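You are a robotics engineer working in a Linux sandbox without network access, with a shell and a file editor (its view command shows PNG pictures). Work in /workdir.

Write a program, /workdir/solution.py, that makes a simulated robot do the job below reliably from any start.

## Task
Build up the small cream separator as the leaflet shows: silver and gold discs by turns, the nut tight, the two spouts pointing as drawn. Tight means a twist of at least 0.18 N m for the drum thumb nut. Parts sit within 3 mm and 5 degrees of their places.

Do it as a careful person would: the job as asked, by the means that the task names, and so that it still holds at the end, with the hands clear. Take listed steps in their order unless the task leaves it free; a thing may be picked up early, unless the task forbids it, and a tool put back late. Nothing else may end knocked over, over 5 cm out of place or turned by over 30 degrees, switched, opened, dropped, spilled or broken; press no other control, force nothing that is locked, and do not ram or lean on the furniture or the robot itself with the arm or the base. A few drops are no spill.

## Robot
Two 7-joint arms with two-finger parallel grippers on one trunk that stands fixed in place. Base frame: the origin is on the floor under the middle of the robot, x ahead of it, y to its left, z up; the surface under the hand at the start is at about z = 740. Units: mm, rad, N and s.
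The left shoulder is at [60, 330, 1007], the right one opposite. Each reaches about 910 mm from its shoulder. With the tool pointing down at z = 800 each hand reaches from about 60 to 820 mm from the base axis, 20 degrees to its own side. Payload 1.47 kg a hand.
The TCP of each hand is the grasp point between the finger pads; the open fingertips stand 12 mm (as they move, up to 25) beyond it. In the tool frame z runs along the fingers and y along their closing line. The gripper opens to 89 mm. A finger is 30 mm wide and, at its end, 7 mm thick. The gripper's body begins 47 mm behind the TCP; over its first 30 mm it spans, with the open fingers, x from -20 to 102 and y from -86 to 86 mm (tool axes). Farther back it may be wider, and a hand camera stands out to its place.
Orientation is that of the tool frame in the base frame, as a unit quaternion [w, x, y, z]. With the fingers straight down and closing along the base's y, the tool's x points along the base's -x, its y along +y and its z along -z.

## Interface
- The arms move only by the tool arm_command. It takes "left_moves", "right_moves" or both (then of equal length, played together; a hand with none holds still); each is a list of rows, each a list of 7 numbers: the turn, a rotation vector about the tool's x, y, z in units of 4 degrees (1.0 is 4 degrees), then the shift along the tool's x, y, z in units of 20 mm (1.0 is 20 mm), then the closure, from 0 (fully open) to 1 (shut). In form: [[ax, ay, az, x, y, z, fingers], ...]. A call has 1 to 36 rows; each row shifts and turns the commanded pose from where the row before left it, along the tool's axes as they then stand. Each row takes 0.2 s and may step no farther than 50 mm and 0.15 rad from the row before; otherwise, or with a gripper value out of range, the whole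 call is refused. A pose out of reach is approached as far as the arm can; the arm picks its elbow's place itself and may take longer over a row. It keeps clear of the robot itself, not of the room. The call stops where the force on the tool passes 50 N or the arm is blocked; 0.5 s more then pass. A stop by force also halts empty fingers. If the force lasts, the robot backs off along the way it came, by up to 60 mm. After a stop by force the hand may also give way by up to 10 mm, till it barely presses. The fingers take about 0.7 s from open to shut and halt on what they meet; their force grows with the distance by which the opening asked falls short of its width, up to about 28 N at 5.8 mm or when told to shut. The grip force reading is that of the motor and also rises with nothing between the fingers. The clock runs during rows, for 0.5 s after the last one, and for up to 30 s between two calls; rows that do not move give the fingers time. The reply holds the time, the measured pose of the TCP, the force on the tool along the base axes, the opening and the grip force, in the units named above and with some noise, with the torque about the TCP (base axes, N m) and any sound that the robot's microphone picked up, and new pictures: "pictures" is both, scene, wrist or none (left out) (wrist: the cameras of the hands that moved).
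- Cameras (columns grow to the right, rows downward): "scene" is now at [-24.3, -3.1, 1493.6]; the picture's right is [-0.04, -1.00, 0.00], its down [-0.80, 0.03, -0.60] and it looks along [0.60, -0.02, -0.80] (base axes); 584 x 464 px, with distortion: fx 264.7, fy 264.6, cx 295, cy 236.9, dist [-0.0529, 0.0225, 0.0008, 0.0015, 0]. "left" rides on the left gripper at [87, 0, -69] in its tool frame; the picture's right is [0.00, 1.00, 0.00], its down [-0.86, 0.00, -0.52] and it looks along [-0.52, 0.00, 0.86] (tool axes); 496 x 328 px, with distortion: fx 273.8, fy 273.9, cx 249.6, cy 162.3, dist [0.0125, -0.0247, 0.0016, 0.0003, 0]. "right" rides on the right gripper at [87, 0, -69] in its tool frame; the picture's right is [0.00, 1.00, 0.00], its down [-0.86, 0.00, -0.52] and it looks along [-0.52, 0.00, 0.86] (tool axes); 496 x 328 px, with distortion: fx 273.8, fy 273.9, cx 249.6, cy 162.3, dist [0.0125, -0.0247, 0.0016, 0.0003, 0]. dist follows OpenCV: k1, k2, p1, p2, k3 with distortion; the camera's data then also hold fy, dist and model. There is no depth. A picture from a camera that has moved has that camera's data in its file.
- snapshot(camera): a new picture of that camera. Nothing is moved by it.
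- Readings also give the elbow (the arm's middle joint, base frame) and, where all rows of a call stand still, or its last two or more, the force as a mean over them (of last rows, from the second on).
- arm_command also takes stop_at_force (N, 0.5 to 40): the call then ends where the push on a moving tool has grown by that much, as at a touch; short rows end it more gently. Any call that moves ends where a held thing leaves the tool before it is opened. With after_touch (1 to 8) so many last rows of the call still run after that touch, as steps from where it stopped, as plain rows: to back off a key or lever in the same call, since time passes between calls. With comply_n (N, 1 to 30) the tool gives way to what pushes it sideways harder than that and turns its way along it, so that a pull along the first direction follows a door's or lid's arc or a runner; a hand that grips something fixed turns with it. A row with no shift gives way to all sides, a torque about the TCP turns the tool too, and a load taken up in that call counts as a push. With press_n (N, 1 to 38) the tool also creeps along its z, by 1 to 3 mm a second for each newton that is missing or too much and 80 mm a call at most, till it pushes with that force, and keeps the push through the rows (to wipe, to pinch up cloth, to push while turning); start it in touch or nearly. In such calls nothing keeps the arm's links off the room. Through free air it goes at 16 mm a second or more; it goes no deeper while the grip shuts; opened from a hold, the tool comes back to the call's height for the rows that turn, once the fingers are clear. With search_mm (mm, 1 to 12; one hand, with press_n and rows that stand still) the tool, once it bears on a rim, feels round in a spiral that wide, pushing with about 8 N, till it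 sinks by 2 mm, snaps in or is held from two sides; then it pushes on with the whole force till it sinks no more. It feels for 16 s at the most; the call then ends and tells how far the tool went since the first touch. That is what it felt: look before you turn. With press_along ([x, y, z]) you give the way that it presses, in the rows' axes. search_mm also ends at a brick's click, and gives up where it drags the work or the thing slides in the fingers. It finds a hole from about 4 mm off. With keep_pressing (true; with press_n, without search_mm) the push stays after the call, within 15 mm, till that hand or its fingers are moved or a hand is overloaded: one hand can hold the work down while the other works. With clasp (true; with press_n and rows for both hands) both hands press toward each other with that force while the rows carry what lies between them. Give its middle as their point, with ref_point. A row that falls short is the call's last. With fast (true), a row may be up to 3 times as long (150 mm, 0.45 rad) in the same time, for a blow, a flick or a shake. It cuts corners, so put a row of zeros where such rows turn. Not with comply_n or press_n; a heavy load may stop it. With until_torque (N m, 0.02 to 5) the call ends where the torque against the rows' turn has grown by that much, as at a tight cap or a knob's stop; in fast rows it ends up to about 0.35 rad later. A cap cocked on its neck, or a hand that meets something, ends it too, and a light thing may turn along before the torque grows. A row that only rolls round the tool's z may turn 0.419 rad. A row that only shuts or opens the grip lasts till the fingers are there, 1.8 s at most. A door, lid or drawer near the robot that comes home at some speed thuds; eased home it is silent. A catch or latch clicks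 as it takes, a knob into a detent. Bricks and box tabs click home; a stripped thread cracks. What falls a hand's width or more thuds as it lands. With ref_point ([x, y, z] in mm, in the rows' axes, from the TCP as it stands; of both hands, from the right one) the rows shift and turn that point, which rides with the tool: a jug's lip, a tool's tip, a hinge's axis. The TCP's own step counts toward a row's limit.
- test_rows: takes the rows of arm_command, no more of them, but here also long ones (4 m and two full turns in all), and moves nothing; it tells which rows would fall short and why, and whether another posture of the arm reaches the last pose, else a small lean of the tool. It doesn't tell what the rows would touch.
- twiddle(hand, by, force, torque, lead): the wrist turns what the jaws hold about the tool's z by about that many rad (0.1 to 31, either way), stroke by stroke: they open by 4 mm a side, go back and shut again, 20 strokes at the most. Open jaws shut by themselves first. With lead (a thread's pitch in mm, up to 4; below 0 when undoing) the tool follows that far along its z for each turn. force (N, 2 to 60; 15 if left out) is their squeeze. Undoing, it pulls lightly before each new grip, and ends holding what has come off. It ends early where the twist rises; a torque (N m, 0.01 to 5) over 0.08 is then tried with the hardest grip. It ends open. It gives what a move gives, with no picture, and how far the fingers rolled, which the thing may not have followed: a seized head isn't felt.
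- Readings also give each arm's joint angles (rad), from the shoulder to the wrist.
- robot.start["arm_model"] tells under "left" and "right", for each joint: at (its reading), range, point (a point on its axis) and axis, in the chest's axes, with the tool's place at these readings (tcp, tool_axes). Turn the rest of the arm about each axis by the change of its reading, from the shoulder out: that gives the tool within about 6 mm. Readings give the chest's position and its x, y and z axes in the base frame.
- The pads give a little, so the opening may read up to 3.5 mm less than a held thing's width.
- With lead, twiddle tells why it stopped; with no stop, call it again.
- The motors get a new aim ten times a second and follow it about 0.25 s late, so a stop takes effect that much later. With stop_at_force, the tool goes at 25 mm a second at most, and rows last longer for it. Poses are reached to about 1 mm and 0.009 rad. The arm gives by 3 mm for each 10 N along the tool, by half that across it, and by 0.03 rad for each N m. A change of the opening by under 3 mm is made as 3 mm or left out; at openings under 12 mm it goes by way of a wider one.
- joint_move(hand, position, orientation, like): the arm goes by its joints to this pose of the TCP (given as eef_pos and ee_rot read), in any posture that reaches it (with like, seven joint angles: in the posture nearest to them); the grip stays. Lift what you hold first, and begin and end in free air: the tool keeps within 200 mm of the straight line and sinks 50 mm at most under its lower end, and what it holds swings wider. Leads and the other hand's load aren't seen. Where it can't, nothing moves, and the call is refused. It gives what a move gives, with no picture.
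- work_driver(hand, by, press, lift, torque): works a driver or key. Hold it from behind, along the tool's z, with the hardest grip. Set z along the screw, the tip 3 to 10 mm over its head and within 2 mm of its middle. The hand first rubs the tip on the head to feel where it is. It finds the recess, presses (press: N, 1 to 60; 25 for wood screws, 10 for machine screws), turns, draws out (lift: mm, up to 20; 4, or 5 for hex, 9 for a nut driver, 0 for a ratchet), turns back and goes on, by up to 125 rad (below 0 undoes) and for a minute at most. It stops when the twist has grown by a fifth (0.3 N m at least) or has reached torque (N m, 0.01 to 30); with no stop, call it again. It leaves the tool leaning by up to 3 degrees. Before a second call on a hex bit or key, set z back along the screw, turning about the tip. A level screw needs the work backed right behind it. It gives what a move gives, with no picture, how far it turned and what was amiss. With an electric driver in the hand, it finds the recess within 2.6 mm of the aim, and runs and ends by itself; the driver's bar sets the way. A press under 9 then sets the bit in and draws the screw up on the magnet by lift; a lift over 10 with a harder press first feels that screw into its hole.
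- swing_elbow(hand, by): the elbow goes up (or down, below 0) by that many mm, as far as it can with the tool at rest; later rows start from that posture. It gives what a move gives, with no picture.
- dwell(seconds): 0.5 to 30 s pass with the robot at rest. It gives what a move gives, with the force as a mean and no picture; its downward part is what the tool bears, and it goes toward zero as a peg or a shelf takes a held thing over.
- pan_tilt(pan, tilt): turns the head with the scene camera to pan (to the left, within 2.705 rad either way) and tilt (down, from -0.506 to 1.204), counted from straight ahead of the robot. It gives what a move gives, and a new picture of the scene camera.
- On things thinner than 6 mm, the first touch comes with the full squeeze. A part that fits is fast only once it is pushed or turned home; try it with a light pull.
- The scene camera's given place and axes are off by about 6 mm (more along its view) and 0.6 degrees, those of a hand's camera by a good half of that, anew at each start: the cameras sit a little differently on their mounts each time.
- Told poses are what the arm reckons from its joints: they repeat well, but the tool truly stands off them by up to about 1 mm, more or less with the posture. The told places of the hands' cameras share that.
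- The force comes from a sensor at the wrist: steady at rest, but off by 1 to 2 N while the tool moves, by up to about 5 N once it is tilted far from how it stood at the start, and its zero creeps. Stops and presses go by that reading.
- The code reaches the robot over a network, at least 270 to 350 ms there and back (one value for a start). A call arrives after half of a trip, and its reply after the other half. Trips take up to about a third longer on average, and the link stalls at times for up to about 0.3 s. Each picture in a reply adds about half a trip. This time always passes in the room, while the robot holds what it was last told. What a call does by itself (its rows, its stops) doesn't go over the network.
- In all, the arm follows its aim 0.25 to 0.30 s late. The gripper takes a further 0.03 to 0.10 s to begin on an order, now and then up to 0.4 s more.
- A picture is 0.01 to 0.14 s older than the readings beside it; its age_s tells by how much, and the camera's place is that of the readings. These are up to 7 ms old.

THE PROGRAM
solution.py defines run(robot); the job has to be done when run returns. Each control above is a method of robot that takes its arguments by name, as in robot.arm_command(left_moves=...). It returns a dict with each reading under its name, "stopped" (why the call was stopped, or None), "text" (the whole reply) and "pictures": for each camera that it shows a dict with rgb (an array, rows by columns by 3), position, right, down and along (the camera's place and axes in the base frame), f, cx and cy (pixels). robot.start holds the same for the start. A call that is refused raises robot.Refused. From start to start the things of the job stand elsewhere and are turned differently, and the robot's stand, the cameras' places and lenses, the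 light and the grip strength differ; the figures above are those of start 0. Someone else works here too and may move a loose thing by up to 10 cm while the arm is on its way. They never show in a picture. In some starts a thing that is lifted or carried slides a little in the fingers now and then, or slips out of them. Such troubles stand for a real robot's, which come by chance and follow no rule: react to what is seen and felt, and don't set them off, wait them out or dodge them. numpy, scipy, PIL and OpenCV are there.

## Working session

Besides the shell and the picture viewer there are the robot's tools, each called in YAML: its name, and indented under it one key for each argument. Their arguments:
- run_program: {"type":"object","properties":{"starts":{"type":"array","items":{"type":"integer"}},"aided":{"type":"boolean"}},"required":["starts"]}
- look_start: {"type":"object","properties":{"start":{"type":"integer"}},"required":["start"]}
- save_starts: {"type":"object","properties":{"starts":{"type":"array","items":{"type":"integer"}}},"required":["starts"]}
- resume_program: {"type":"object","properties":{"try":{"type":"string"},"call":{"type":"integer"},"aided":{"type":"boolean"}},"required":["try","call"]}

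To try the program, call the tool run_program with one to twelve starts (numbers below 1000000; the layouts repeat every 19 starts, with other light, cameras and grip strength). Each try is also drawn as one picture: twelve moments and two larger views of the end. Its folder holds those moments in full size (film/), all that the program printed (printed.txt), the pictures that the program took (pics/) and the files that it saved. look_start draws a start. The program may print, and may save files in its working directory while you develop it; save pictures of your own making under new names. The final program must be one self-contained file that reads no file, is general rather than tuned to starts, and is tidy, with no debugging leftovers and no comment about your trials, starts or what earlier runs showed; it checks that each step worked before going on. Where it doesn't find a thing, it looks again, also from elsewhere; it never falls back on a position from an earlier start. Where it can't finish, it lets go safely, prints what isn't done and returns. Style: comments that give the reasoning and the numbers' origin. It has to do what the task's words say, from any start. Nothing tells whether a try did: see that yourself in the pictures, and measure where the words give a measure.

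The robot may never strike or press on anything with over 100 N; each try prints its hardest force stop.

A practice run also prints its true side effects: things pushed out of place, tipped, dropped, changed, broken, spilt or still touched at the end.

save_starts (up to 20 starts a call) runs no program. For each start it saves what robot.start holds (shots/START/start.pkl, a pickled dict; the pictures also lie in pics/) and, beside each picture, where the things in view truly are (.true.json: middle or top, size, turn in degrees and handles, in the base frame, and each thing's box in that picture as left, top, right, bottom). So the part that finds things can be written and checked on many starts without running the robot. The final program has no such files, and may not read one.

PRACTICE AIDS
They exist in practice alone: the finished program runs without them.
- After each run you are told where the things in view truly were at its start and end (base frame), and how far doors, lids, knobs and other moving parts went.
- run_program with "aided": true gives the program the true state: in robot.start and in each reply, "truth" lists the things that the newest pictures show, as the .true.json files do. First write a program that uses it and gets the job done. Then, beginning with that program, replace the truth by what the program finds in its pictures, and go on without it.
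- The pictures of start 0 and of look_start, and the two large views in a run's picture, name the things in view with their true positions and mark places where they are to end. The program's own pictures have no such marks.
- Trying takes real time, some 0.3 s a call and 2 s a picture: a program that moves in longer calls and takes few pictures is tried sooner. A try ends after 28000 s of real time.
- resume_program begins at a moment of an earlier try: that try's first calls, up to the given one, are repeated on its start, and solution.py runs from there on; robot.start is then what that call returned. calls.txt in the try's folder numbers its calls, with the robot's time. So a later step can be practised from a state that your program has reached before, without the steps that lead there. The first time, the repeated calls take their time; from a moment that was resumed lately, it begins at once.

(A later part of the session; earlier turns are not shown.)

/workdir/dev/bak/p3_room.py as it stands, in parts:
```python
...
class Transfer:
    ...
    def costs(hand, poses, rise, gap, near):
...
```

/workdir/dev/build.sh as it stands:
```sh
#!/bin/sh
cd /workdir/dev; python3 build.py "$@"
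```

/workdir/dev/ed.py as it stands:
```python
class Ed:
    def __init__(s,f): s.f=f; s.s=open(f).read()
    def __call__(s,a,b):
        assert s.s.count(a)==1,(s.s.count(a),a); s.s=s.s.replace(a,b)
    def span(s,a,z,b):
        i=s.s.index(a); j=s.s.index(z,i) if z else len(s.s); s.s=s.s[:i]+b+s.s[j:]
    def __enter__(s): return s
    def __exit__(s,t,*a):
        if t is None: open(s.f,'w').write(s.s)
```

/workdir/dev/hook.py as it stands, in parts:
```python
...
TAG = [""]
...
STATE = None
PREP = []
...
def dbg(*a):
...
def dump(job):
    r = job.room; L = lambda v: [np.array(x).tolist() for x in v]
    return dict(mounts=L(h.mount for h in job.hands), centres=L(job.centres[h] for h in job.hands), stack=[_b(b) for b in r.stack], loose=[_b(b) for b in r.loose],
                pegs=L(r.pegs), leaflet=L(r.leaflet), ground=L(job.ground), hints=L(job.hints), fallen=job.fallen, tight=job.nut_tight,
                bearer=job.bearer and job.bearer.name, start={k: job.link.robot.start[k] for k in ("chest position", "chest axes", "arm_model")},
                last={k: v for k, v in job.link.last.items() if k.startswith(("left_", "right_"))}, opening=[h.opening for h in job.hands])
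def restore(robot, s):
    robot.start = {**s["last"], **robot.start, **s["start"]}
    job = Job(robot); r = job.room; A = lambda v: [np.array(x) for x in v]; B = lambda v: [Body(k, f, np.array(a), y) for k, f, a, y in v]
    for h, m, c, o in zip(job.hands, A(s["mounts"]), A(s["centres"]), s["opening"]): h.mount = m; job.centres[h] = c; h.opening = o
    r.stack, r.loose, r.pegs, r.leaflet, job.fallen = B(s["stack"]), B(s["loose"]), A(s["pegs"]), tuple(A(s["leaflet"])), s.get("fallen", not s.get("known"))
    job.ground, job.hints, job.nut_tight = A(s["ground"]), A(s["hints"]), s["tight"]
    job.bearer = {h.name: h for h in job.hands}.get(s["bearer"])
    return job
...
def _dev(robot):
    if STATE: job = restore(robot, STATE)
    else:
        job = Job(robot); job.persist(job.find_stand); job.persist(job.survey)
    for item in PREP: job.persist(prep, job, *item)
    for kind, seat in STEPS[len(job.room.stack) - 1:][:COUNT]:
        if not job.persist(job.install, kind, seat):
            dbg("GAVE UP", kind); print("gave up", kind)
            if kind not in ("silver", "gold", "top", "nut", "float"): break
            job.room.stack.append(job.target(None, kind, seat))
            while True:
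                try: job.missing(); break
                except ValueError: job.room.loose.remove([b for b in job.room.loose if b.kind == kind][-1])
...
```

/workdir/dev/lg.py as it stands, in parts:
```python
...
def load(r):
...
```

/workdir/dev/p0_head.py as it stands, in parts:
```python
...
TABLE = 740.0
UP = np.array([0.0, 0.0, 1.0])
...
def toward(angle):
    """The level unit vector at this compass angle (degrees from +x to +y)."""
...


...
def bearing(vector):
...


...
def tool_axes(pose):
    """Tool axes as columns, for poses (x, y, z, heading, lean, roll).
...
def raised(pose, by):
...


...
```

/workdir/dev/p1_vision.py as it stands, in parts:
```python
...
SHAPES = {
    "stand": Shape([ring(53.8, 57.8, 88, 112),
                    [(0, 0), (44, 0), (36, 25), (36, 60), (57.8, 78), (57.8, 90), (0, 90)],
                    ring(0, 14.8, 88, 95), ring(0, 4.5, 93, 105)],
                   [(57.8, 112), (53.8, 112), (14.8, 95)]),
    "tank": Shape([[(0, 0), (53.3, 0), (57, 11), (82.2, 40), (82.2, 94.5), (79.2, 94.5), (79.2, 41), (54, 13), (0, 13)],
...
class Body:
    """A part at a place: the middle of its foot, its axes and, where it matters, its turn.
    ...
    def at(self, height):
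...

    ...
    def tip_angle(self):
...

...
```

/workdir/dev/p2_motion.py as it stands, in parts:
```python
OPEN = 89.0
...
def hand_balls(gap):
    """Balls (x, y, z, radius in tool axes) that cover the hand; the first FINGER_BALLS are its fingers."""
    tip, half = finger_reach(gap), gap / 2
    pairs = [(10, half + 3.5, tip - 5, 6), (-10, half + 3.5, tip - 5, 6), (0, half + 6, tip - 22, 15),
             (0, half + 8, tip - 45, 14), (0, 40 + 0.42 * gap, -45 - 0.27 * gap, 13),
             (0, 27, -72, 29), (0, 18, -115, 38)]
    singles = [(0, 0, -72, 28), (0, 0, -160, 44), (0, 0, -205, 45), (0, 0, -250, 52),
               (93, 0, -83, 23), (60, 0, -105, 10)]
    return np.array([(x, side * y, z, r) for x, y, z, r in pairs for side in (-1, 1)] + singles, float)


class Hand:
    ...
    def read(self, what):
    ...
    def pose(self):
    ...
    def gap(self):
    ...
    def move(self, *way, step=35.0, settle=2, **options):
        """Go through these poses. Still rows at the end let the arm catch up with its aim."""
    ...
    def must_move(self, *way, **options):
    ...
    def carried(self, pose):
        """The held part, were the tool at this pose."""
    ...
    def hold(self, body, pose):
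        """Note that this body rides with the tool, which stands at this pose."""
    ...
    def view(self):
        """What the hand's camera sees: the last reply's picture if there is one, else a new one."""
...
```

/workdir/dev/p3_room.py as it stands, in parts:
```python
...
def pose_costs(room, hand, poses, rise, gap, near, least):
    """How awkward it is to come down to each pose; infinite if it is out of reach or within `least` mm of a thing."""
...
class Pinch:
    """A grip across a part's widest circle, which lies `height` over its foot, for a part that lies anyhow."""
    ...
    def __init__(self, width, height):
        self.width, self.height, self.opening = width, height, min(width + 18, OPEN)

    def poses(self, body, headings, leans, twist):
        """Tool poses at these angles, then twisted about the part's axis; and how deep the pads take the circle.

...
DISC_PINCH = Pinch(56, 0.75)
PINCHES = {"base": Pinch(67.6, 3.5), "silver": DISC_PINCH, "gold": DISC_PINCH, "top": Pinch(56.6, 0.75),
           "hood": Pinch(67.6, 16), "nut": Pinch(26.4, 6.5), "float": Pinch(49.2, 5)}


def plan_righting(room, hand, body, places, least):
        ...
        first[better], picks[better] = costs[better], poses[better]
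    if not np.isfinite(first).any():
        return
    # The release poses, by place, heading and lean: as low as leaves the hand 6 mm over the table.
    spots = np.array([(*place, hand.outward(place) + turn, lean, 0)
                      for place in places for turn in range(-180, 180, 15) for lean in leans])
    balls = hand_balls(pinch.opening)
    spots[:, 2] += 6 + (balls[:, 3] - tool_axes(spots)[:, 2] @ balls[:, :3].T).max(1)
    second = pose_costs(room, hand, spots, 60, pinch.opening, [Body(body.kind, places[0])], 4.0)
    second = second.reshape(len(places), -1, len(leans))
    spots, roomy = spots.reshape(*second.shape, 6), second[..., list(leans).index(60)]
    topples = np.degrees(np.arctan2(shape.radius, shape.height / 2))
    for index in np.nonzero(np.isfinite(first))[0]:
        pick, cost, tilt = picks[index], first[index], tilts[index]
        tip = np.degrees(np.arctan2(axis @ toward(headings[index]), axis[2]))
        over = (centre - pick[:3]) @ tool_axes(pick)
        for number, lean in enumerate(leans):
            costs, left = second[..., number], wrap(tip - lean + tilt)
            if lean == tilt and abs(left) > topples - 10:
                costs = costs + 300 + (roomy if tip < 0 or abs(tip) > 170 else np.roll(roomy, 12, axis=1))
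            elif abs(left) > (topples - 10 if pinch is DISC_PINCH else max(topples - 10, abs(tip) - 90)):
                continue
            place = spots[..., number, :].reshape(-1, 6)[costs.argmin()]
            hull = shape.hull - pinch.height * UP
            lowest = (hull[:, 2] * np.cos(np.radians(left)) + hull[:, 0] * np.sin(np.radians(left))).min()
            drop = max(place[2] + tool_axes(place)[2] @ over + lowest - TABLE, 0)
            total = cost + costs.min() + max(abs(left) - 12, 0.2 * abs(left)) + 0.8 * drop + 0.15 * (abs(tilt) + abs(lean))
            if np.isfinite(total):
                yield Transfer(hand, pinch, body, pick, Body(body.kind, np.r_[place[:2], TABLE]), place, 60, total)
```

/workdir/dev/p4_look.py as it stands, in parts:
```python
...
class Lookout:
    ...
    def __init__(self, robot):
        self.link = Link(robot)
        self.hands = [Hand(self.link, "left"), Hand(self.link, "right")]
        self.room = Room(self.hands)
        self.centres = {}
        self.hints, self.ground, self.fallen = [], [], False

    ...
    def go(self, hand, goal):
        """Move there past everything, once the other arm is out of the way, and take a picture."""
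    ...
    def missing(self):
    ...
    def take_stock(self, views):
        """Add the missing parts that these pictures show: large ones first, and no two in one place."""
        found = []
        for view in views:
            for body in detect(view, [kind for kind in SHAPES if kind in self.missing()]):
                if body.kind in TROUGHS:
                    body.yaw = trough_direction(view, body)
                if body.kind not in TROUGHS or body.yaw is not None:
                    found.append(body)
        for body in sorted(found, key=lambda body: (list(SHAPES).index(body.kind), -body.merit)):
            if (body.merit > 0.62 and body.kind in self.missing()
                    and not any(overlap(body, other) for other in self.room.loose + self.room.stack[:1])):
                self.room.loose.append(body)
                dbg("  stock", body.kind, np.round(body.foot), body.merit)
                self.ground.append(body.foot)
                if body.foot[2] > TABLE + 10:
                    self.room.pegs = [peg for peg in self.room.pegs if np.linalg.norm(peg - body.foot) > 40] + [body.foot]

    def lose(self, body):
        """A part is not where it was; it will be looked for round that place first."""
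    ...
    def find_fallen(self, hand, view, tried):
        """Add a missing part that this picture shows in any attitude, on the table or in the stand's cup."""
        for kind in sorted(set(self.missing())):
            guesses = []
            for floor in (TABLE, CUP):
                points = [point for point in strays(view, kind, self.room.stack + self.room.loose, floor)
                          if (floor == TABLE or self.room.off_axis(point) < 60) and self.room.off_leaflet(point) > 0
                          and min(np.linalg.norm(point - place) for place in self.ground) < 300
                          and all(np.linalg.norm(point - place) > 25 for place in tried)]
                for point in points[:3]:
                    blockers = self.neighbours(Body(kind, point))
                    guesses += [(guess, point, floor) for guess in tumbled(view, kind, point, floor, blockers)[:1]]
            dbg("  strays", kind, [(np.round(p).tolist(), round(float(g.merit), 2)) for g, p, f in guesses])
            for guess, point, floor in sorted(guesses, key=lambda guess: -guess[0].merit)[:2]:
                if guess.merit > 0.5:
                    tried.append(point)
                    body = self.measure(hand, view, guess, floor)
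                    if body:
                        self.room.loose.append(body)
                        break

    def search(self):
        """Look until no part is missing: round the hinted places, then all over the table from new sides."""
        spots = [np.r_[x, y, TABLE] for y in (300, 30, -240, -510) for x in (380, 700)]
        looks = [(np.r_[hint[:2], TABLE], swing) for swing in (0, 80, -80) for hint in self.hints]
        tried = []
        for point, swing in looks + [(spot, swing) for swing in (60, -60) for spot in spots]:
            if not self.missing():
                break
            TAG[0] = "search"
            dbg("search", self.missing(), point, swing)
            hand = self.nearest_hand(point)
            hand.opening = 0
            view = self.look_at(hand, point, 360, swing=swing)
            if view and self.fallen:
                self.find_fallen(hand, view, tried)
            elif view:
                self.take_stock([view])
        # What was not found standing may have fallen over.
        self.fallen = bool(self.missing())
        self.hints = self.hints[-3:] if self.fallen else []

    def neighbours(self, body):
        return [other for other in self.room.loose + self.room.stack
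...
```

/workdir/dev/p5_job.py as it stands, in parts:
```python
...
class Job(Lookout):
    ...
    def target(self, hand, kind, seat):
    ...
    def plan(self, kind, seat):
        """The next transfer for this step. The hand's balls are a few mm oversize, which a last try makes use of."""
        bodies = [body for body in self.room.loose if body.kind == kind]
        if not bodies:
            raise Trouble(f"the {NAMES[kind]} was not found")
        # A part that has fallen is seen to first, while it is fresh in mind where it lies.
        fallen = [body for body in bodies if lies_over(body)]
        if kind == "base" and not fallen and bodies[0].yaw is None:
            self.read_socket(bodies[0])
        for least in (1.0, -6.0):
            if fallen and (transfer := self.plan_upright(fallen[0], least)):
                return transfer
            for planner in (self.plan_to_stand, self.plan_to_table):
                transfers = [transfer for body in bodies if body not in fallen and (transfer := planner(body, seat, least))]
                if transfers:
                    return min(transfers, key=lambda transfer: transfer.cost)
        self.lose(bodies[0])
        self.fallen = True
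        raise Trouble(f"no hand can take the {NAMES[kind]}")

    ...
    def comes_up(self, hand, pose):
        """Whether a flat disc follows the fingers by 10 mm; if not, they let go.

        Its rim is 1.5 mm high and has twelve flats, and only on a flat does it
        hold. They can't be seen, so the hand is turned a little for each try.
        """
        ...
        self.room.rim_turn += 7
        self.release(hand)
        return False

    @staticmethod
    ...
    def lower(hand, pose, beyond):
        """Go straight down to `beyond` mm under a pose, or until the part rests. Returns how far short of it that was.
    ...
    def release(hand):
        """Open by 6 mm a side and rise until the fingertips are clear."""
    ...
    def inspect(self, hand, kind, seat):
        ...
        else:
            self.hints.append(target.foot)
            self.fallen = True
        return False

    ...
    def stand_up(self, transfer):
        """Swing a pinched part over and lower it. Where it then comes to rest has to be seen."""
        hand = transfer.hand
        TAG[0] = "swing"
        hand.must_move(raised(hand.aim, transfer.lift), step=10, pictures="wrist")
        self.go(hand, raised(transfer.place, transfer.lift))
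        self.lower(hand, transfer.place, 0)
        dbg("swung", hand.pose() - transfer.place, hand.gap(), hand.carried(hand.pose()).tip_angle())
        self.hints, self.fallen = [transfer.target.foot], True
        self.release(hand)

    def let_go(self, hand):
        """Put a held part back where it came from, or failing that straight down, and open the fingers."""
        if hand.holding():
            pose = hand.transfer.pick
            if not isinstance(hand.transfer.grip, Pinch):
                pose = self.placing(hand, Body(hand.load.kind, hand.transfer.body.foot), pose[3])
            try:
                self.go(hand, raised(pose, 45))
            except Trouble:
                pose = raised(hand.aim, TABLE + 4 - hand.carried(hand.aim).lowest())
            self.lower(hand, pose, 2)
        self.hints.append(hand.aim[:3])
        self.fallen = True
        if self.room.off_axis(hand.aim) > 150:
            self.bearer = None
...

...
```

View /workdir/tmp/a.png

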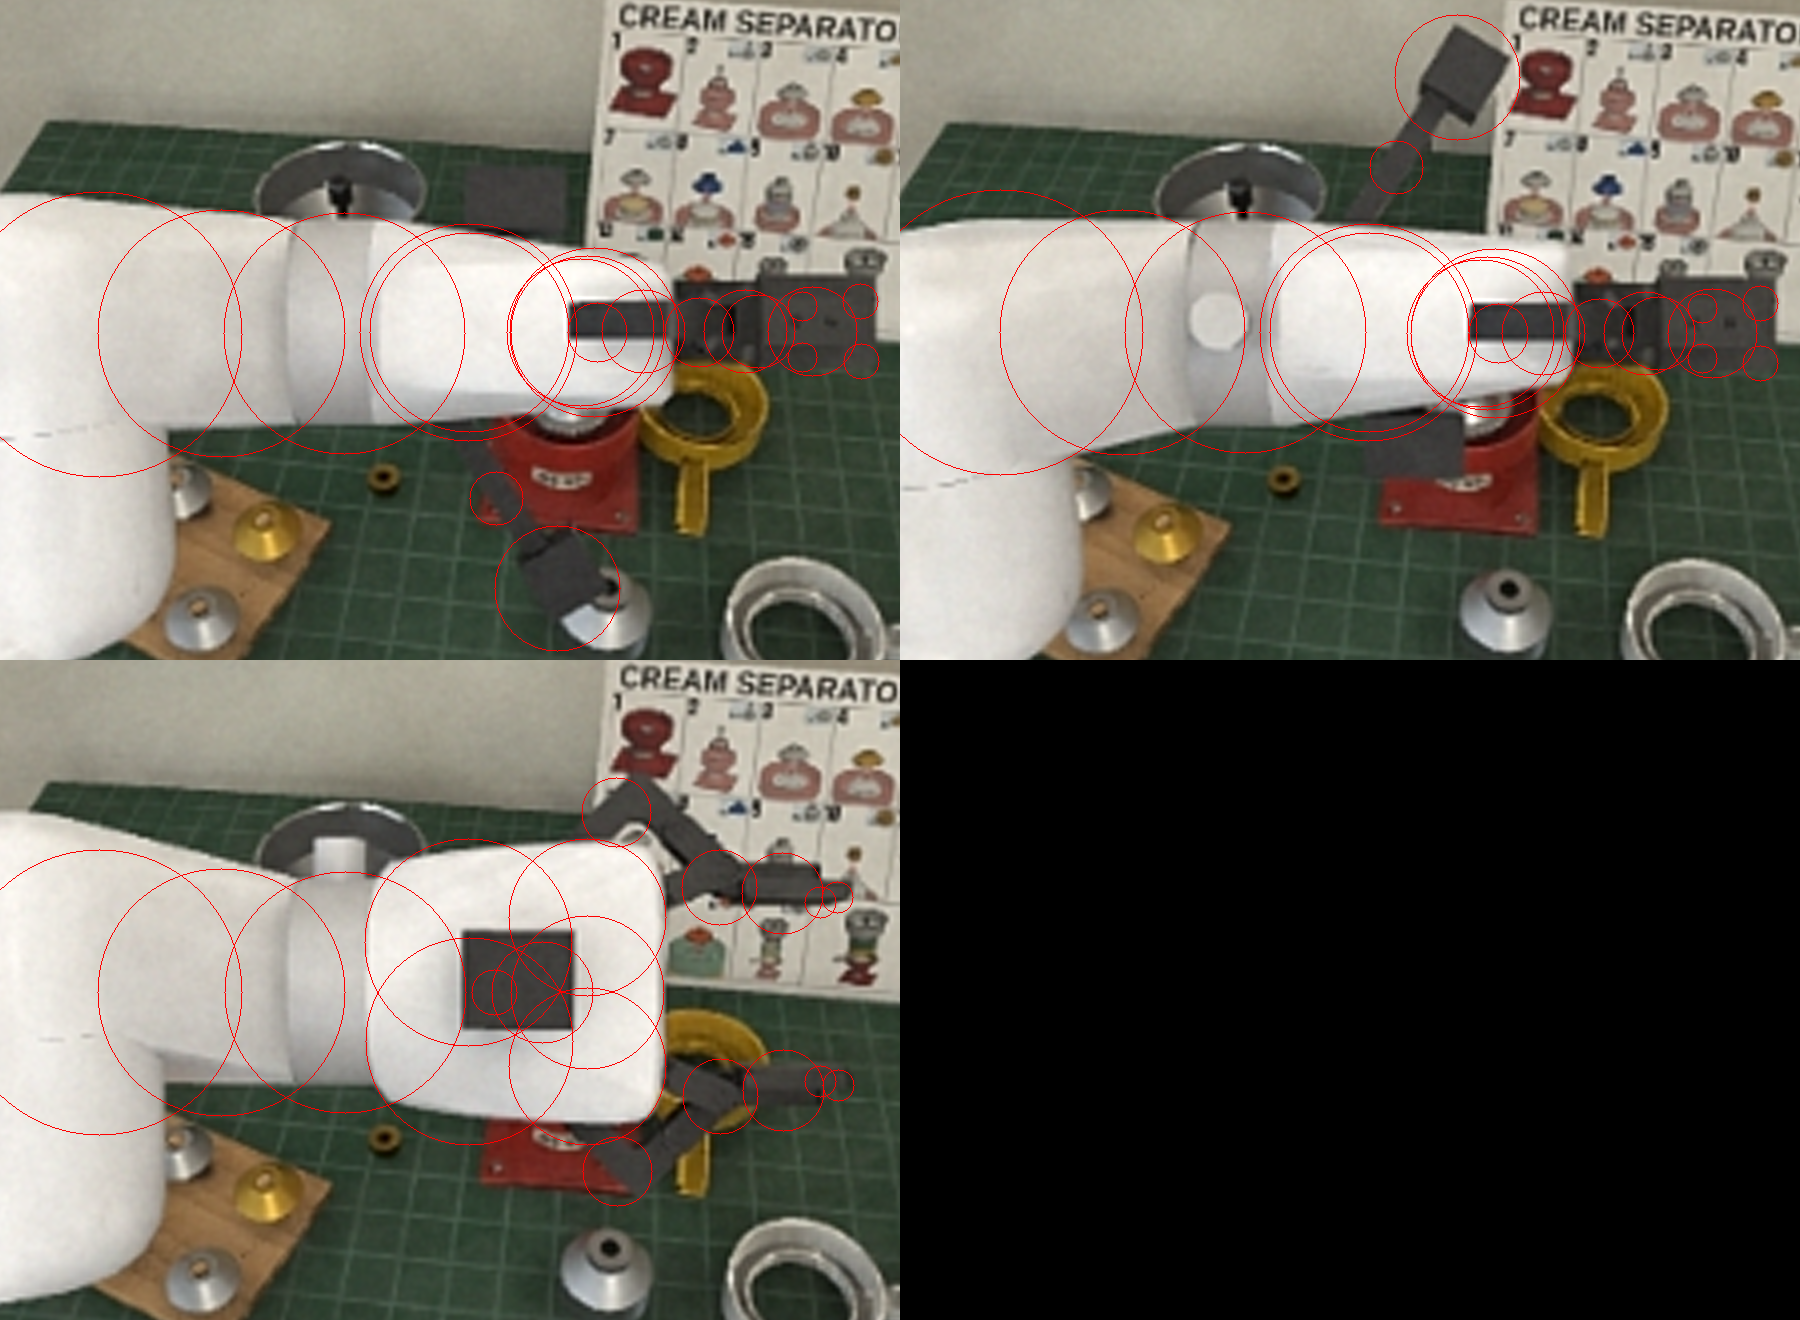

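```bash
cd /workdir/dev; python3 - <<'E'
from ed import Ed
with Ed('p2_motion.py') as r:
    r('''             (0, 27, -72, 29), (0, 18, -115, 38)]''','''             (0, 27, -72, 29), (0, 18, -115, 38), (-48, 7, -88, 11), (-48, 7, -107, 11), (0, 46, -168, 12)]''')
with Ed('p3_room.py') as r:
    r('''        self.width, self.height, self.opening = width, height, min(width + 18, OPEN)
''','''        self.width, self.height, self.opening = width, height, min(width + 18, OPEN)
        # A part that is pinched at its very foot can be rolled further on that edge, turning between the pads.
        self.rolls = height < 1
''')
    r('''"float": Pinch(49.2, 5)}
''','''"float": Pinch(49.2, 5)}
ROLLED = 38.0
''')
    r('''    second = pose_costs(room, hand, spots, 60, pinch.opening, [Body(body.kind, places[0])], 4.0)
''','''    ahead = np.c_[toward(spots[:, 3]), 0 * spots[:, :3]]
    second = np.maximum.reduce([pose_costs(room, hand, raised(spots + far * ahead, abs(far) / 2), 60, pinch.opening,
                                           [Body(body.kind, places[0])], 4.0) for far in ((-22, 0, 22) if pinch.rolls else (0,))])
''')
    r('''            elif abs(left) > (topples - 10 if pinch is DISC_PINCH else max(topples - 10, abs(tip) - 90)):
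''','''            elif abs(left) > (95 if pinch.rolls else max(topples - 10, abs(tip) - 90)):
''')
    r('''            hull = shape.hull - pinch.height * UP
            lowest = (hull[:, 2] * np.cos(np.radians(left)) + hull[:, 0] * np.sin(np.radians(left))).min()
            drop = max(place[2] + tool_axes(place)[2] @ over + lowest - TABLE, 0)
            total = cost + costs.min() + max(abs(left) - 12, 0.2 * abs(left)) + 0.8 * drop + 0.15 * (abs(tilt) + abs(lean))
''','''            last = np.radians(min(abs(left), ROLLED) if pinch.rolls and abs(left) <= 95 else left)
            lowest = ((shape.hull - pinch.height * UP) @ [np.sin(last), 0, np.cos(last)]).min()
            drop = max(place[2] + tool_axes(place)[2] @ over + lowest - TABLE, 0)
            total = (cost + costs.min() + max(abs(left) - 12, 0.2 * abs(left)) + 0.15 * (abs(tilt) + abs(lean))
                     + (4.0 if pinch.rolls else 0.8) * drop)
''')
with Ed('p5_job.py') as r:
    r.span('''        """Swing a pinched part over''','''        self.release(hand)

    def let_go''','''        """Swing a pinched part over and lower it. Where it then comes to rest has to be seen."""
        hand, place, arc = transfer.hand, transfer.place, np.zeros((1, 6))
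        body = hand.carried(place)
        if transfer.grip.rolls and ROLLED < body.tip_angle() < 100:
            # The middle swings round the edge that stands on the table, as far down as the hand may go.
            radius, height = transfer.grip.width / 2, body.at(transfer.grip.height)[2] - TABLE
            tips = np.linspace(np.radians(body.tip_angle()), np.arcsin(np.clip(height / radius, 0.6, 0.9)), 16)[:, None]
            arc = radius * (np.sin(tips) * UP - np.cos(tips) * toward(bearing(body.axes[:, 2])))
            arc = np.c_[arc, 0 * arc]
            place = np.r_[(place + arc[0] - arc[-1])[:2], place[2] + arc[0, 2] - height, place[3:]]
        TAG[0] = "swing"
        hand.must_move(raised(hand.aim, transfer.lift), step=10, pictures="wrist")
        self.go(hand, raised(place, transfer.lift))
        self.lower(hand, place, 3 * transfer.grip.rolls)
        dbg("swung", hand.pose() - place, hand.gap(), body.tip_angle())
        if len(arc) > 1:
            # 3 mm lower, the edge bears on the table with some 10 N and does not slide.
            hand.move(*raised(hand.aim + arc - arc[0], -3), stop_at_force=28, pictures="wrist")
            dbg("rolled", hand.pose() - transfer.place, hand.gap(), hand.read("wrist_force"), np.degrees(tips[-1]))
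        self.hints = [transfer.target.foot]
        self.fallen.add(body.kind)
''')
    r('''        self.lose(bodies[0])
        self.fallen = True
''','''        self.lose(bodies[0])
        self.fallen.add(kind)
''')
    r('''            self.hints.append(target.foot)
            self.fallen = True
''','''            self.hints.append(target.foot)
            self.fallen.add(kind)
''')
    r('''        self.hints.append(hand.aim[:3])
        self.fallen = True
''','''        self.hints.append(hand.aim[:3])
        self.fallen.add(hand.load.kind)
''')
with Ed('p4_look.py') as r:
    r("self.hints, self.ground, self.fallen = [], [], False","self.hints, self.ground, self.fallen = [], [], set()")
    r("[kind for kind in SHAPES if kind in self.missing()]","[kind for kind in SHAPES if kind in set(self.missing()) - self.fallen]")
    r("for kind in sorted(set(self.missing())):","for kind in sorted(set(self.missing()) & self.fallen):")
    r('''            if view and self.fallen:
                self.find_fallen(hand, view, tried)
            elif view:
                self.take_stock([view])
        # What was not found standing may have fallen over.
        self.fallen = bool(self.missing())
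        self.hints = self.hints[-3:] if self.fallen else []
''','''            if view:
                self.take_stock([view])
                self.find_fallen(hand, view, tried)
        # What was not found standing may have fallen over.
        self.fallen.update(self.missing())
        self.hints = self.hints[-3:] if self.missing() else []
''')
with Ed('hook.py') as r:
    r("fallen=job.fallen","fallen=sorted(job.fallen)")
    r('''s.get("fallen", not s.get("known"))''','''set(s["fallen"]) if isinstance(s.get("fallen"), list) else set()''')
    r('''    for item in PREP:''','''    if STATE: job.fallen.update(job.missing())
    for item in PREP:''')
E
cat dry.py dry2.py; timeout 550 python3 dry.py 0 1 2 3 4 5 6 7 8 9 > ../tmp/d1.txt 2>&1 & cd /workdir/dev; timeout 550 python3 dry.py 10 11 12 13 14 15 16 17 18 > ../tmp/d2.txt 2>&1; wait; cat ../tmp/d1.txt ../tmp/d2.txt | cut -c1-250
```

```text
from core import *
import sys,time
def setup(s):
    job=Job(FakeRobot(s)); room=job.room
    B=true_bodies(s); room.stack=[B[-1]]; room.loose=B[:-1]
    discs=[b for b in room.loose if b.kind=='silver']
    for b in discs[1::2]: b.kind='gold'
    for b in room.loose:
        if b.kind not in PERIODS: b.yaw=None
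    room.leaflet=find_leaflet(View(job.link.robot.start['pictures']['scene']))
    room.pegs=[b.foot for b in room.loose if b.foot[2]>750]; job.ground=[b.foot for b in room.loose]
    for h in job.hands: h.aim=h.home()
    return job
def play(job,t):
    room=job.room; h=t.hand; grip=GRIPS[t.body.kind]
    r1=room.route(h,h.home(),raised(t.pick,LOOK_RISE),grip.opening)
    h.hold(t.body,t.pick); room.loose.remove(t.body)
    t0=time.time(); r2=room.route(h,raised(t.pick,30),raised(t.place,t.lift),grip.width,h.load); h.load=None
    return f"{t.body.kind[:3]}:{h.name[0]}"+(f"{r2[0][2]-t.pick[2]:.0f}{'' if len(r2)==5 else 'S'}/{time.time()-t0:.1f}" if r2 else '')+('' if r1 else '!R1')+('' if r2 else '!R2')
if __name__=='__main__':
  for s in map(int,sys.argv[1:]):
    job=setup(s); room=job.room; out=[]; t0=time.time()
    for kind,seat in STEPS:
        t=job.plan(kind,seat)
        if np.linalg.norm(t.target.foot[:2]-room.stack[0].foot[:2])>20:
            out.append(play(job,t)+f'>{t.target.foot[:2]}'); room.loose.append(Body(kind,t.target.foot,yaw=None if t.body.yaw is None else t.body.yaw+t.place[3]-t.pick[3])); t=job.plan(kind,seat)
        out.append(play(job,t))
        room.stack.append(job.target(None,kind,seat))
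    print(s,' '.join(out),f'{time.time()-t0:.0f}s',flush=True)
from dry import *
rnd=np.random.default_rng(int(sys.argv[1]))
for s in map(int,sys.argv[2:]):
    out=[]; t0=time.time()
    for kind,tilt in (('silver',180),('silver',180),('hood',122),('hood',122),('hood',90),('top',124),('nut',90),('base',112),('float',142),('gold',15)):
        job=setup(s); room=job.room; n=[k for k,_ in STEPS].index(kind)
        for k,seat in STEPS[:n]:
            room.loose.remove([b for b in room.loose if b.kind==k][0]); room.stack.append(job.target(None,k,seat))
        old=[b for b in room.loose if b.kind==kind][0]
        while True:
            p=old.foot+(room.stack[0].foot-old.foot)*rnd.random()+np.r_[rnd.normal(0,50,2),0]; p[2]=740
            C=room.cylinders([old])[:-1]
            if apart(p[None,None]-100*UP,0,C[C[:,3]>753])[0]>old.shape.radius+3: break
        floor=752 if apart(p[None,None]-100*UP,0,C)[0]<0 else 740
        b=Body(kind,p,Rotation.from_euler('ZY',[rnd.random()*360,tilt],degrees=True).as_matrix()); b.foot+=p-b.middle(); b.foot[2]+=floor-b.lowest()
        room.loose[room.loose.index(old)]=b; o=f'{kind[:3]}{tilt}{"B"*(floor>740)}:'
        for _ in range(3):
            t=job.plan_upright(b,1.0) or job.plan_upright(b,-6.0)
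            if t is None: o+=f'NONE{room.off_axis(b.middle()):.0f}'; break
            h=t.hand; r1=room.route(h,h.home(),raised(t.pick,LOOK_RISE),t.grip.opening); h.hold(b,t.pick); room.loose.remove(b)
            r2=room.route(h,raised(t.pick,60),raised(t.place,60),t.grip.width,h.load); b=h.carried(t.place); h.load=None
            o+=f"{h.name[0]}{t.pick[4]:.0f}>{t.place[4]:.0f}={b.tip_angle():.0f}d{b.lowest()-740:.0f}"+('' if r1 else '!R1')+('' if r2 else '!R2')+','
            b.foot[2]+=740-b.lowest(); room.loose.append(b)
            if b.tip_angle()<66: break
        out.append(o)
    print(s,' '.join(out),f'{time.time()-t0:.0f}s',flush=True)
0 bas:l30/0.1 sil:l55/0.4 gol:l55/0.1 sil:l55/0.2 gol:l55/0.2 sil:l55/0.1 top:l55/0.1 hoo:r90/0.1 nut:l30/0.1 mil:r30/0.1 cre:r55/0.1 cha:r30/0.1 flo:r30/0.1 tan:l30/0.1 7s
1 bas:r55/0.1 sil:l55/0.1 gol:l55/0.1 sil:r55/0.2 gol:r55/0.2 sil:r55/0.1 top:l55/0.1 hoo:r30/0.1 nut:r30/0.1 mil:r30/0.1 cre:r30/0.1 cha:r30/0.1 flo:r30/0.1 tan:l30/0.1 7s
2 bas:r30/0.1 sil:r55/0.2 gol:r90/0.2 sil:r90/0.2 gol:r90/0.2 sil:r90/0.2 top:r55/0.1 hoo:r30/0.1 nut:r30/0.1 mil:r30/0.1 cre:r55/0.1 cha:r130/0.2 flo:r30/0.1 tan:l30/0.1 6s
3 bas:r30/0.1 sil:r55/0.1 gol:r55/0.1 sil:r55/0.1 gol:l55/0.1 sil:r55/0.1 top:l55/0.1 hoo:r30/0.1 nut:r130/0.1 mil:r55/0.1 cre:r30/0.1 cha:r30/0.2 flo:r30/0.1 tan:l30/0.2 5s
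4 bas:l30/0.1 sil:r55/0.1 gol:r55/0.1 sil:r55/0.1 gol:r55/0.1 sil:r55/0.1 top:r55/0.1 hoo:r130/0.1 nut:r30S/0.0>[640. -60.] nut:r90/0.1 mil:r55/0.1 cre:r55/0.1 cha:r55/0.2 flo:r30/0.1 tan:l30/0.1 6s
5 bas:r30/0.1 sil:r55/0.1 gol:r90/0.2 sil:r55/0.2 gol:r90/0.3 sil:r90/0.3 top:r55/0.1 hoo:r90/0.1 nut:r30S/0.0>[660. -20.] nut:r30/0.1 mil:r30/0.1 cre:r55/0.1 cha:r30/0.1 flo:r30/0.1 tan:l30/0.1 7s
6 bas:r30/0.1 sil:r55/0.1 gol:r55/0.1 sil:r55/0.1 gol:r55/0.1 sil:r55/0.2 top:r55/0.1 hoo:r130/0.1 nut:r130/0.1 mil:r30/0.1 cre:r30/0.1 cha:r30/0.1 flo:r30/0.2 tan:l30/0.1 6s
7 bas:r30/0.1 sil:r130/0.4 gol:l55/0.1 sil:l55/0.1 gol:l90/0.1 sil:l55/0.1 top:l55/0.1 hoo:r90/0.1 nut:r130/0.1 mil:r30/0.1 cre:r130/0.1 cha:r30/0.1 flo:r30/0.1 tan:r55/0.1 6s
8 bas:r130/0.1 sil:r130/0.1 gol:r130/0.1 sil:r55/0.2 gol:r55/0.2 sil:r130/0.1 top:r55/0.1 hoo:r90/0.1 nut:r130/0.1 mil:r30/0.1 cre:r55/0.1 cha:r30/0.2 flo:r30/0.2 tan:l30/0.2 7s
9 bas:r30/0.1 sil:r130/0.2 gol:r130/0.4 sil:r130/0.6 gol:l55/0.1 sil:r55/0.1 top:l55/0.2 hoo:r90/0.1 nut:r90/0.1 mil:r30/0.1 cre:r30/0.1 cha:r30/0.2 flo:r30/0.2 tan:l130/0.1 7s
10 bas:r30/0.1 sil:l55/0.1 gol:l55/0.1 sil:l55/0.2 gol:l90/0.2 sil:l55/0.3 top:l55/0.2 hoo:r90/0.1 nut:r30S/0.1>[ 500. -220.] nut:r130/0.1 mil:r30/0.1 cre:r55/0.1 cha:r30/0.1 flo:r55/0.1 tan:l30/0.1 9s
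11 bas:r130/0.1 sil:r90/0.3 gol:l55/0.2 sil:r55/0.3 gol:r55/0.2 sil:l55/0.2 top:l55/0.2 hoo:l30/0.1 nut:r130/0.2 mil:r55/0.1 cre:r55/0.1 cha:r30/0.2 flo:r30/0.2 tan:l30/0.1 8s
12 bas:r30/0.1 sil:l55/0.2 gol:l55/0.2 sil:l55/0.2 gol:r55/0.2 sil:r55/0.3 top:l55/0.2 hoo:r30/0.1 nut:l30/0.1 mil:r30/0.2 cre:r130/0.1 cha:r55/0.1 flo:r30/0.1 tan:l30/0.2 8s
13 bas:r30/0.1 sil:l55/0.2 gol:l55/0.1 sil:l55/0.1 gol:r55/0.2 sil:r55/0.2 top:l55/0.1 hoo:r30/0.1 nut:r90/0.1 mil:r55/0.1 cre:r130/0.1 cha:r30/0.1 flo:r30/0.1 tan:l30/0.1 7s
14 bas:r30/0.1 sil:r55/0.1 gol:r130/0.4 sil:r55/0.2 gol:r55/0.1 sil:r130/0.6 top:r55/0.2 hoo:r90/0.1 nut:r30/0.1 mil:r55/0.1 cre:r130/0.1 cha:r30/0.2 flo:r130/0.1 tan:l30/0.1 7s
15 bas:l30/0.1 sil:l55/0.1 gol:l55/0.1 sil:l55/0.1 gol:l55/0.1 sil:l55/0.1 top:l55/0.1 hoo:l30/0.1 nut:r130/0.2 mil:r30/0.2 cre:r55/0.1 cha:r30/0.2 flo:r30/0.2 tan:l30/0.1 8s
16 bas:l30/0.1 sil:l55/0.2 gol:l55/0.2 sil:l55/0.2 gol:l55/0.2 sil:l55/0.2 top:l55/0.1 hoo:r30/0.1 nut:l30S/0.0>[720. 180.] nut:l30/0.1 mil:r30/0.1 cre:r30/0.1 cha:r30/0.2 flo:r30/0.2 tan:l30/0.1 9s
17 bas:r30/0.1 sil:l55/0.1 gol:l90/0.2 sil:l55/0.1 gol:l55/0.1 sil:l55/0.2 top:l55/0.2 hoo:r55/0.1 nut:r130/0.1 mil:r30/0.1 cre:r55/0.1 cha:r30/0.2 flo:r30/0.1 tan:l30/0.1 8s
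18 bas:r30/0.1 sil:r55/0.1 gol:r130/0.3 sil:r130/0.5 gol:l55/0.1 sil:l55/0.1 top:l55/0.1 hoo:r90/0.1 nut:r130/0.1 mil:r30/0.1 cre:r30/0.1 cha:r30/0.1 flo:r30/0.1 tan:l30/0.1 6s
```

```bash
cd /workdir/dev; sed -i 's/if b.tip_angle()<66: break/if b.tip_angle()<(97 if t.grip.rolls else 66): break/' dry2.py; timeout 560 python3 dry2.py 1 0 2 4 6 > ../tmp/d1.txt 2>&1 & cd /workdir/dev; timeout 560 python3 dry2.py 2 9 11 13 17 > ../tmp/d2.txt 2>&1; wait; cat ../tmp/d1.txt ../tmp/d2.txt | cut -c1-330; ./build.sh state=14:19:41 count=3 prep="silver,-40,62,45;gold,-40,62,45" tries=4
```

```text
0 sil180:r60>-30=90d-9, sil180:l45>-40=95d-7, hoo122:r-42>60=17d-1, hoo122:r-44>60=17d-1, hoo90:r51>-30=5d-1, top124:l5>60=69d-9, nut90:l40>-35=15d13, bas112:l-24>60=27d3, flo142:NONE94 gol15:l-1>0=15d-3, 25s
2 sil180:r60>-30=90d-9, sil180:l65>-30=85d-9, hoo122:r-30>60=32d-7, hoo122:NONE97 hoo90:r40>-35=15d-5, top124B:r54>-30=39d-0, nut90:r-10>65=15d16, bas112:r57>-35=17d6, flo142:r65>-40=37d3, gol15:r-25>-25=15d-0, 20s
4 sil180:r60>-30=90d-9, sil180:r60>-30=90d-9, hoo122:r-34>60=27d-5, hoo122:r-45>60=17d-1, hoo90:r5>70=25d-3, top124B:l55>-30=39d0, nut90:NONE184 bas112:r57>-35=17d6, flo142:r-40>65=37d7, gol15:l25>0=10d-0, 21s
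6 sil180:r55>-30=95d-9, sil180:r65>-30=85d-9, hoo122:r58>-35=17d-6, hoo122:r66>-35=17d-6, hoo90:r-14>60=15d0, top124:r49>-30=44d-2, nut90:l60>-15=15d8, bas112:r57>-35=17d6, flo142:r-40>65=37d7, gol15:r-6>-5=15d-3, 17s
9 sil180:r60>-25=95d-10, sil180:r60>-25=95d-10, hoo122:r-42>55=22d-4, hoo122:r-34>55=32d-8, hoo90:r-24>50=15d-2, top124:r5>-35=84d-10, nut90:l-25>50=15d16, bas112:r-35>55=22d8, flo142:r-40>65=37d7, gol15:r-1>0=15d-3, 17s
11 sil180:r60>-30=90d-9, sil180:r55>-30=95d-9, hoo122:l-50>55=17d-2, hoo122:l-44>55=22d-4, hoo90:r-42>35=10d-3, top124:l45>-30=49d-3, nut90:NONE78 bas112:l65>-25=17d3, flo142:r40>40=142d-5,r65>-40=37d3, gol15:l-5>-5=15d1, 23s
13 sil180:l65>-30=85d-9, sil180:l65>-30=85d-9, hoo122:r-45>60=17d-1, hoo122:r-8>-15=122d-26,l62>-35=22d-9, hoo90:l45>-35=10d-3, top124:l-30>30=64d-7, nut90:l-5>65=20d10, bas112:l-30>55=27d5, flo142:r50>-40=52d-3, gol15:r-0>0=15d1, 20s
17 sil180:r65>-30=85d-9, sil180:l60>-25=95d-10, hoo122:l66>-35=17d-6, hoo122:l75>-35=12d-4, hoo90:r-33>40=15d-4, top124:r-49>35=39d1, nut90:r45>-30=15d11, bas112:r-1>-5=112d-25,r65>-30=17d4, flo142:r65>-40=37d3, gol15:l-25>0=10d-0, 17s
```

resume_program:
  try: "runs/014_start19"
  call: 41
  aided: true

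```text
start 19: the program ran to its end; ended at 182 s after 4 calls; force stops 0; side effects: sep disc is still touched; picture: runs/024_start19/film.png
truly, at the start (base frame, mm): drum base middle [410.0, 112.0, 779.0], turned 74.0 degrees; cone disc middle [485.0, 314.0, 771.0], turned -110.0 degrees; cone disc middle [431.0, 426.0, 771.0], turned -110.0 degrees; cone disc middle [372.0, 261.0, 771.0], turned -110.0 degrees; cone disc middle [455.0, 231.0, 771.0], turned -110.0 degrees; cone disc middle [402.0, 343.0, 771.0], turned -110.0 degrees; top disc middle [514.0, 396.0, 775.0], turned -110.0 degrees; drum hood middle [409.0, -40.0, 770.0], turned -78.0 degrees; milk spout middle [408.0, -219.0, 759.0], turned -87.0 degrees; cream spout middle [589.0, -114.0, 760.0], turned 176.0 degrees; float chamber middle [492.0, -398.0, 762.0], turned -10.0 degrees; float middle [641.0, -352.0, 752.0], turned 78.0 degrees; milk tank middle [798.0, 233.0, 794.0], turned 46.0 degrees; drum thumb nut middle [525.0, 149.0, 746.0], turned -61.0 degrees; peg board middle [443.0, 328.0, 760.0], turned -110.0 degrees; separator stand crank middle [652.0, 0.0, 781.0], turned to 0.0 degrees (shut 0.0, open 360.0)
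truly, at the end (base frame, mm): drum base middle [550.0, -1.0, 874.0], turned 88.0 degrees; cone disc middle [485.0, 314.0, 771.0], turned -110.0 degrees; cone disc middle [431.0, 426.0, 771.0], turned -110.0 degrees; cone disc middle [372.0, 262.0, 771.0], turned -110.0 degrees; cone disc middle [455.0, 231.0, 771.0], turned -110.0 degrees; cone disc middle [402.0, 343.0, 771.0], turned -110.0 degrees; top disc middle [514.0, 396.0, 775.0], turned -110.0 degrees; drum hood middle [409.0, -40.0, 770.0], turned -78.0 degrees; milk spout middle [408.0, -219.0, 759.0], turned -87.0 degrees; cream spout middle [589.0, -114.0, 760.0], turned 176.0 degrees; float chamber middle [492.0, -398.0, 762.0], turned -10.0 degrees; float middle [641.0, -352.0, 752.0], turned 78.0 degrees; milk tank middle [798.0, 233.0, 794.0], turned 46.0 degrees; drum thumb nut middle [525.0, 149.0, 746.0], turned -61.0 degrees; peg board middle [443.0, 328.0, 760.0], turned -110.0 degrees
truly, parts that move: separator stand crank turns from 0 (shut) to 360 (open) degrees: 0 at the start, 0 to 0 on the way, 0 at the end
~~~~~^^^
  File "solution.py", line 1871, in stand_up
    if transfer.grip.rolls and ROLLED < body.tip_angle() < 100:
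       ^^^^^^^^^^^^^^^^^^^
AttributeError: 'Grip' object has no attribute 'rolls'

calls 4 cpu 0.8
```

```bash
cd /workdir; cut -c1-170 runs/024_start19/dbg.txt | grep -v -E "held|touch"
```

```text
[0] ===== silver left [377.08 257.95 781.56 -32.43 -40.     0.  ] [660.   320.   785.   -60.96  62.     0.  ] 0
[1] look silver [-0.7   0.6   0.16] 0.96 1.0
[3] down 0.88 0.62
[4] gap 54.3 16.7 [-0.2  0.   0. ]
[4] shut [-3.48  0.53 -0.  ] 0.43 0.08
[4] Traceback (most recent call last):
  File "solution.py", line 2053, in run
    (_dev if INJECT or STATE or PREP else _run)(Spy(robot))
    ~~~~~~~~~~~~~~~~~~~~~~~~~~~~~~~~~~~~~~~~~~~^^^^^^^^^^^^
  File "solution.py", line 2038, in _dev
    for item in PREP: job.persist(prep, job, *item)
                      ~~~~~~~~~~~^^^^^^^^^^^^^^^^^^
  File "solution.py", line 1926, in persist
    action(*arguments)
    ~~~~~~^^^^^^^^^^^^
  File "solution.py", line 2026, in prep
    job.grasp(t); job.stand_up(t); job.search()
                  ~~~~~~~~~~~~^^^
  File "solution.py", line 1871, in stand_up
    if transfer.grip.rolls and ROLLED < body.tip_angle() < 100:
       ^^^^^^^^^^^^^^^^^^^
AttributeError: 'Grip' object has no attribute 'rolls'
```

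```bash
cd /workdir/dev; python3 - <<'E'
from ed import Ed
with Ed('hook.py') as r:
    r("_run = run\n","_run = run\nGrip.rolls = False\n")
with Ed('p5_job.py') as r:
    r("hand.hold(seen if seen.merit > 0.45 else body, view.tool)","hand.hold(seen if seen.merit > 0.45 and isinstance(grip, Grip) else body, view.tool)")
E
./build.sh state=14:19:41 count=3 prep="silver,-40,62,45;gold,-40,62,45" tries=4
```

```text
(no output)
```

resume_program:
  try: "runs/014_start19"
  call: 41
  aided: true

```text
start 19: the program ran to its end; ended at 666 s after 137 calls; force stops 0; side effects: none; picture: runs/025_start19/film.png
truly, at the start (base frame, mm): drum base middle [410.0, 112.0, 779.0], turned 74.0 degrees; cone disc middle [485.0, 314.0, 771.0], turned -110.0 degrees; cone disc middle [431.0, 426.0, 771.0], turned -110.0 degrees; cone disc middle [372.0, 261.0, 771.0], turned -110.0 degrees; cone disc middle [455.0, 231.0, 771.0], turned -110.0 degrees; cone disc middle [402.0, 343.0, 771.0], turned -110.0 degrees; top disc middle [514.0, 396.0, 775.0], turned -110.0 degrees; drum hood middle [409.0, -40.0, 770.0], turned -78.0 degrees; milk spout middle [408.0, -219.0, 759.0], turned -87.0 degrees; cream spout middle [589.0, -114.0, 760.0], turned 176.0 degrees; float chamber middle [492.0, -398.0, 762.0], turned -10.0 degrees; float middle [641.0, -352.0, 752.0], turned 78.0 degrees; milk tank middle [798.0, 233.0, 794.0], turned 46.0 degrees; drum thumb nut middle [525.0, 149.0, 746.0], turned -61.0 degrees; peg board middle [443.0, 328.0, 760.0], turned -110.0 degrees; separator stand crank middle [652.0, 0.0, 781.0], turned to 0.0 degrees (shut 0.0, open 360.0)
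truly, at the end (base frame, mm): drum base middle [550.0, -1.0, 874.0], turned 88.0 degrees; cone disc middle [550.0, -1.0, 864.0], turned -140.0 degrees; cone disc middle [550.0, -1.0, 859.0], turned -20.0 degrees; cone disc middle [551.0, 0.0, 854.0], turned -169.0 degrees; cone disc middle [455.0, 231.0, 771.0], turned -110.0 degrees; cone disc middle [402.0, 343.0, 771.0], turned -110.0 degrees; top disc middle [514.0, 396.0, 775.0], turned -110.0 degrees; drum hood middle [409.0, -40.0, 770.0], turned -78.0 degrees; milk spout middle [408.0, -219.0, 759.0], turned -87.0 degrees; cream spout middle [589.0, -114.0, 760.0], turned 176.0 degrees; float chamber middle [492.0, -398.0, 762.0], turned -10.0 degrees; float middle [641.0, -352.0, 752.0], turned 78.0 degrees; milk tank middle [798.0, 233.0, 794.0], turned 46.0 degrees; drum thumb nut middle [525.0, 149.0, 746.0], turned -61.0 degrees; separator stand crank middle [652.0, 0.0, 781.0], turned to 0.0 degrees (shut 0.0, open 360.0); separator leaflet middle [840.0, -218.0, 873.0], turned -90.0 degrees
truly, parts that move: separator stand crank turns from 0 (shut) to 360 (open) degrees: 0 at the start, 0 to 0 on the way, 0 at the end
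calls 137 cpu 61.3
```

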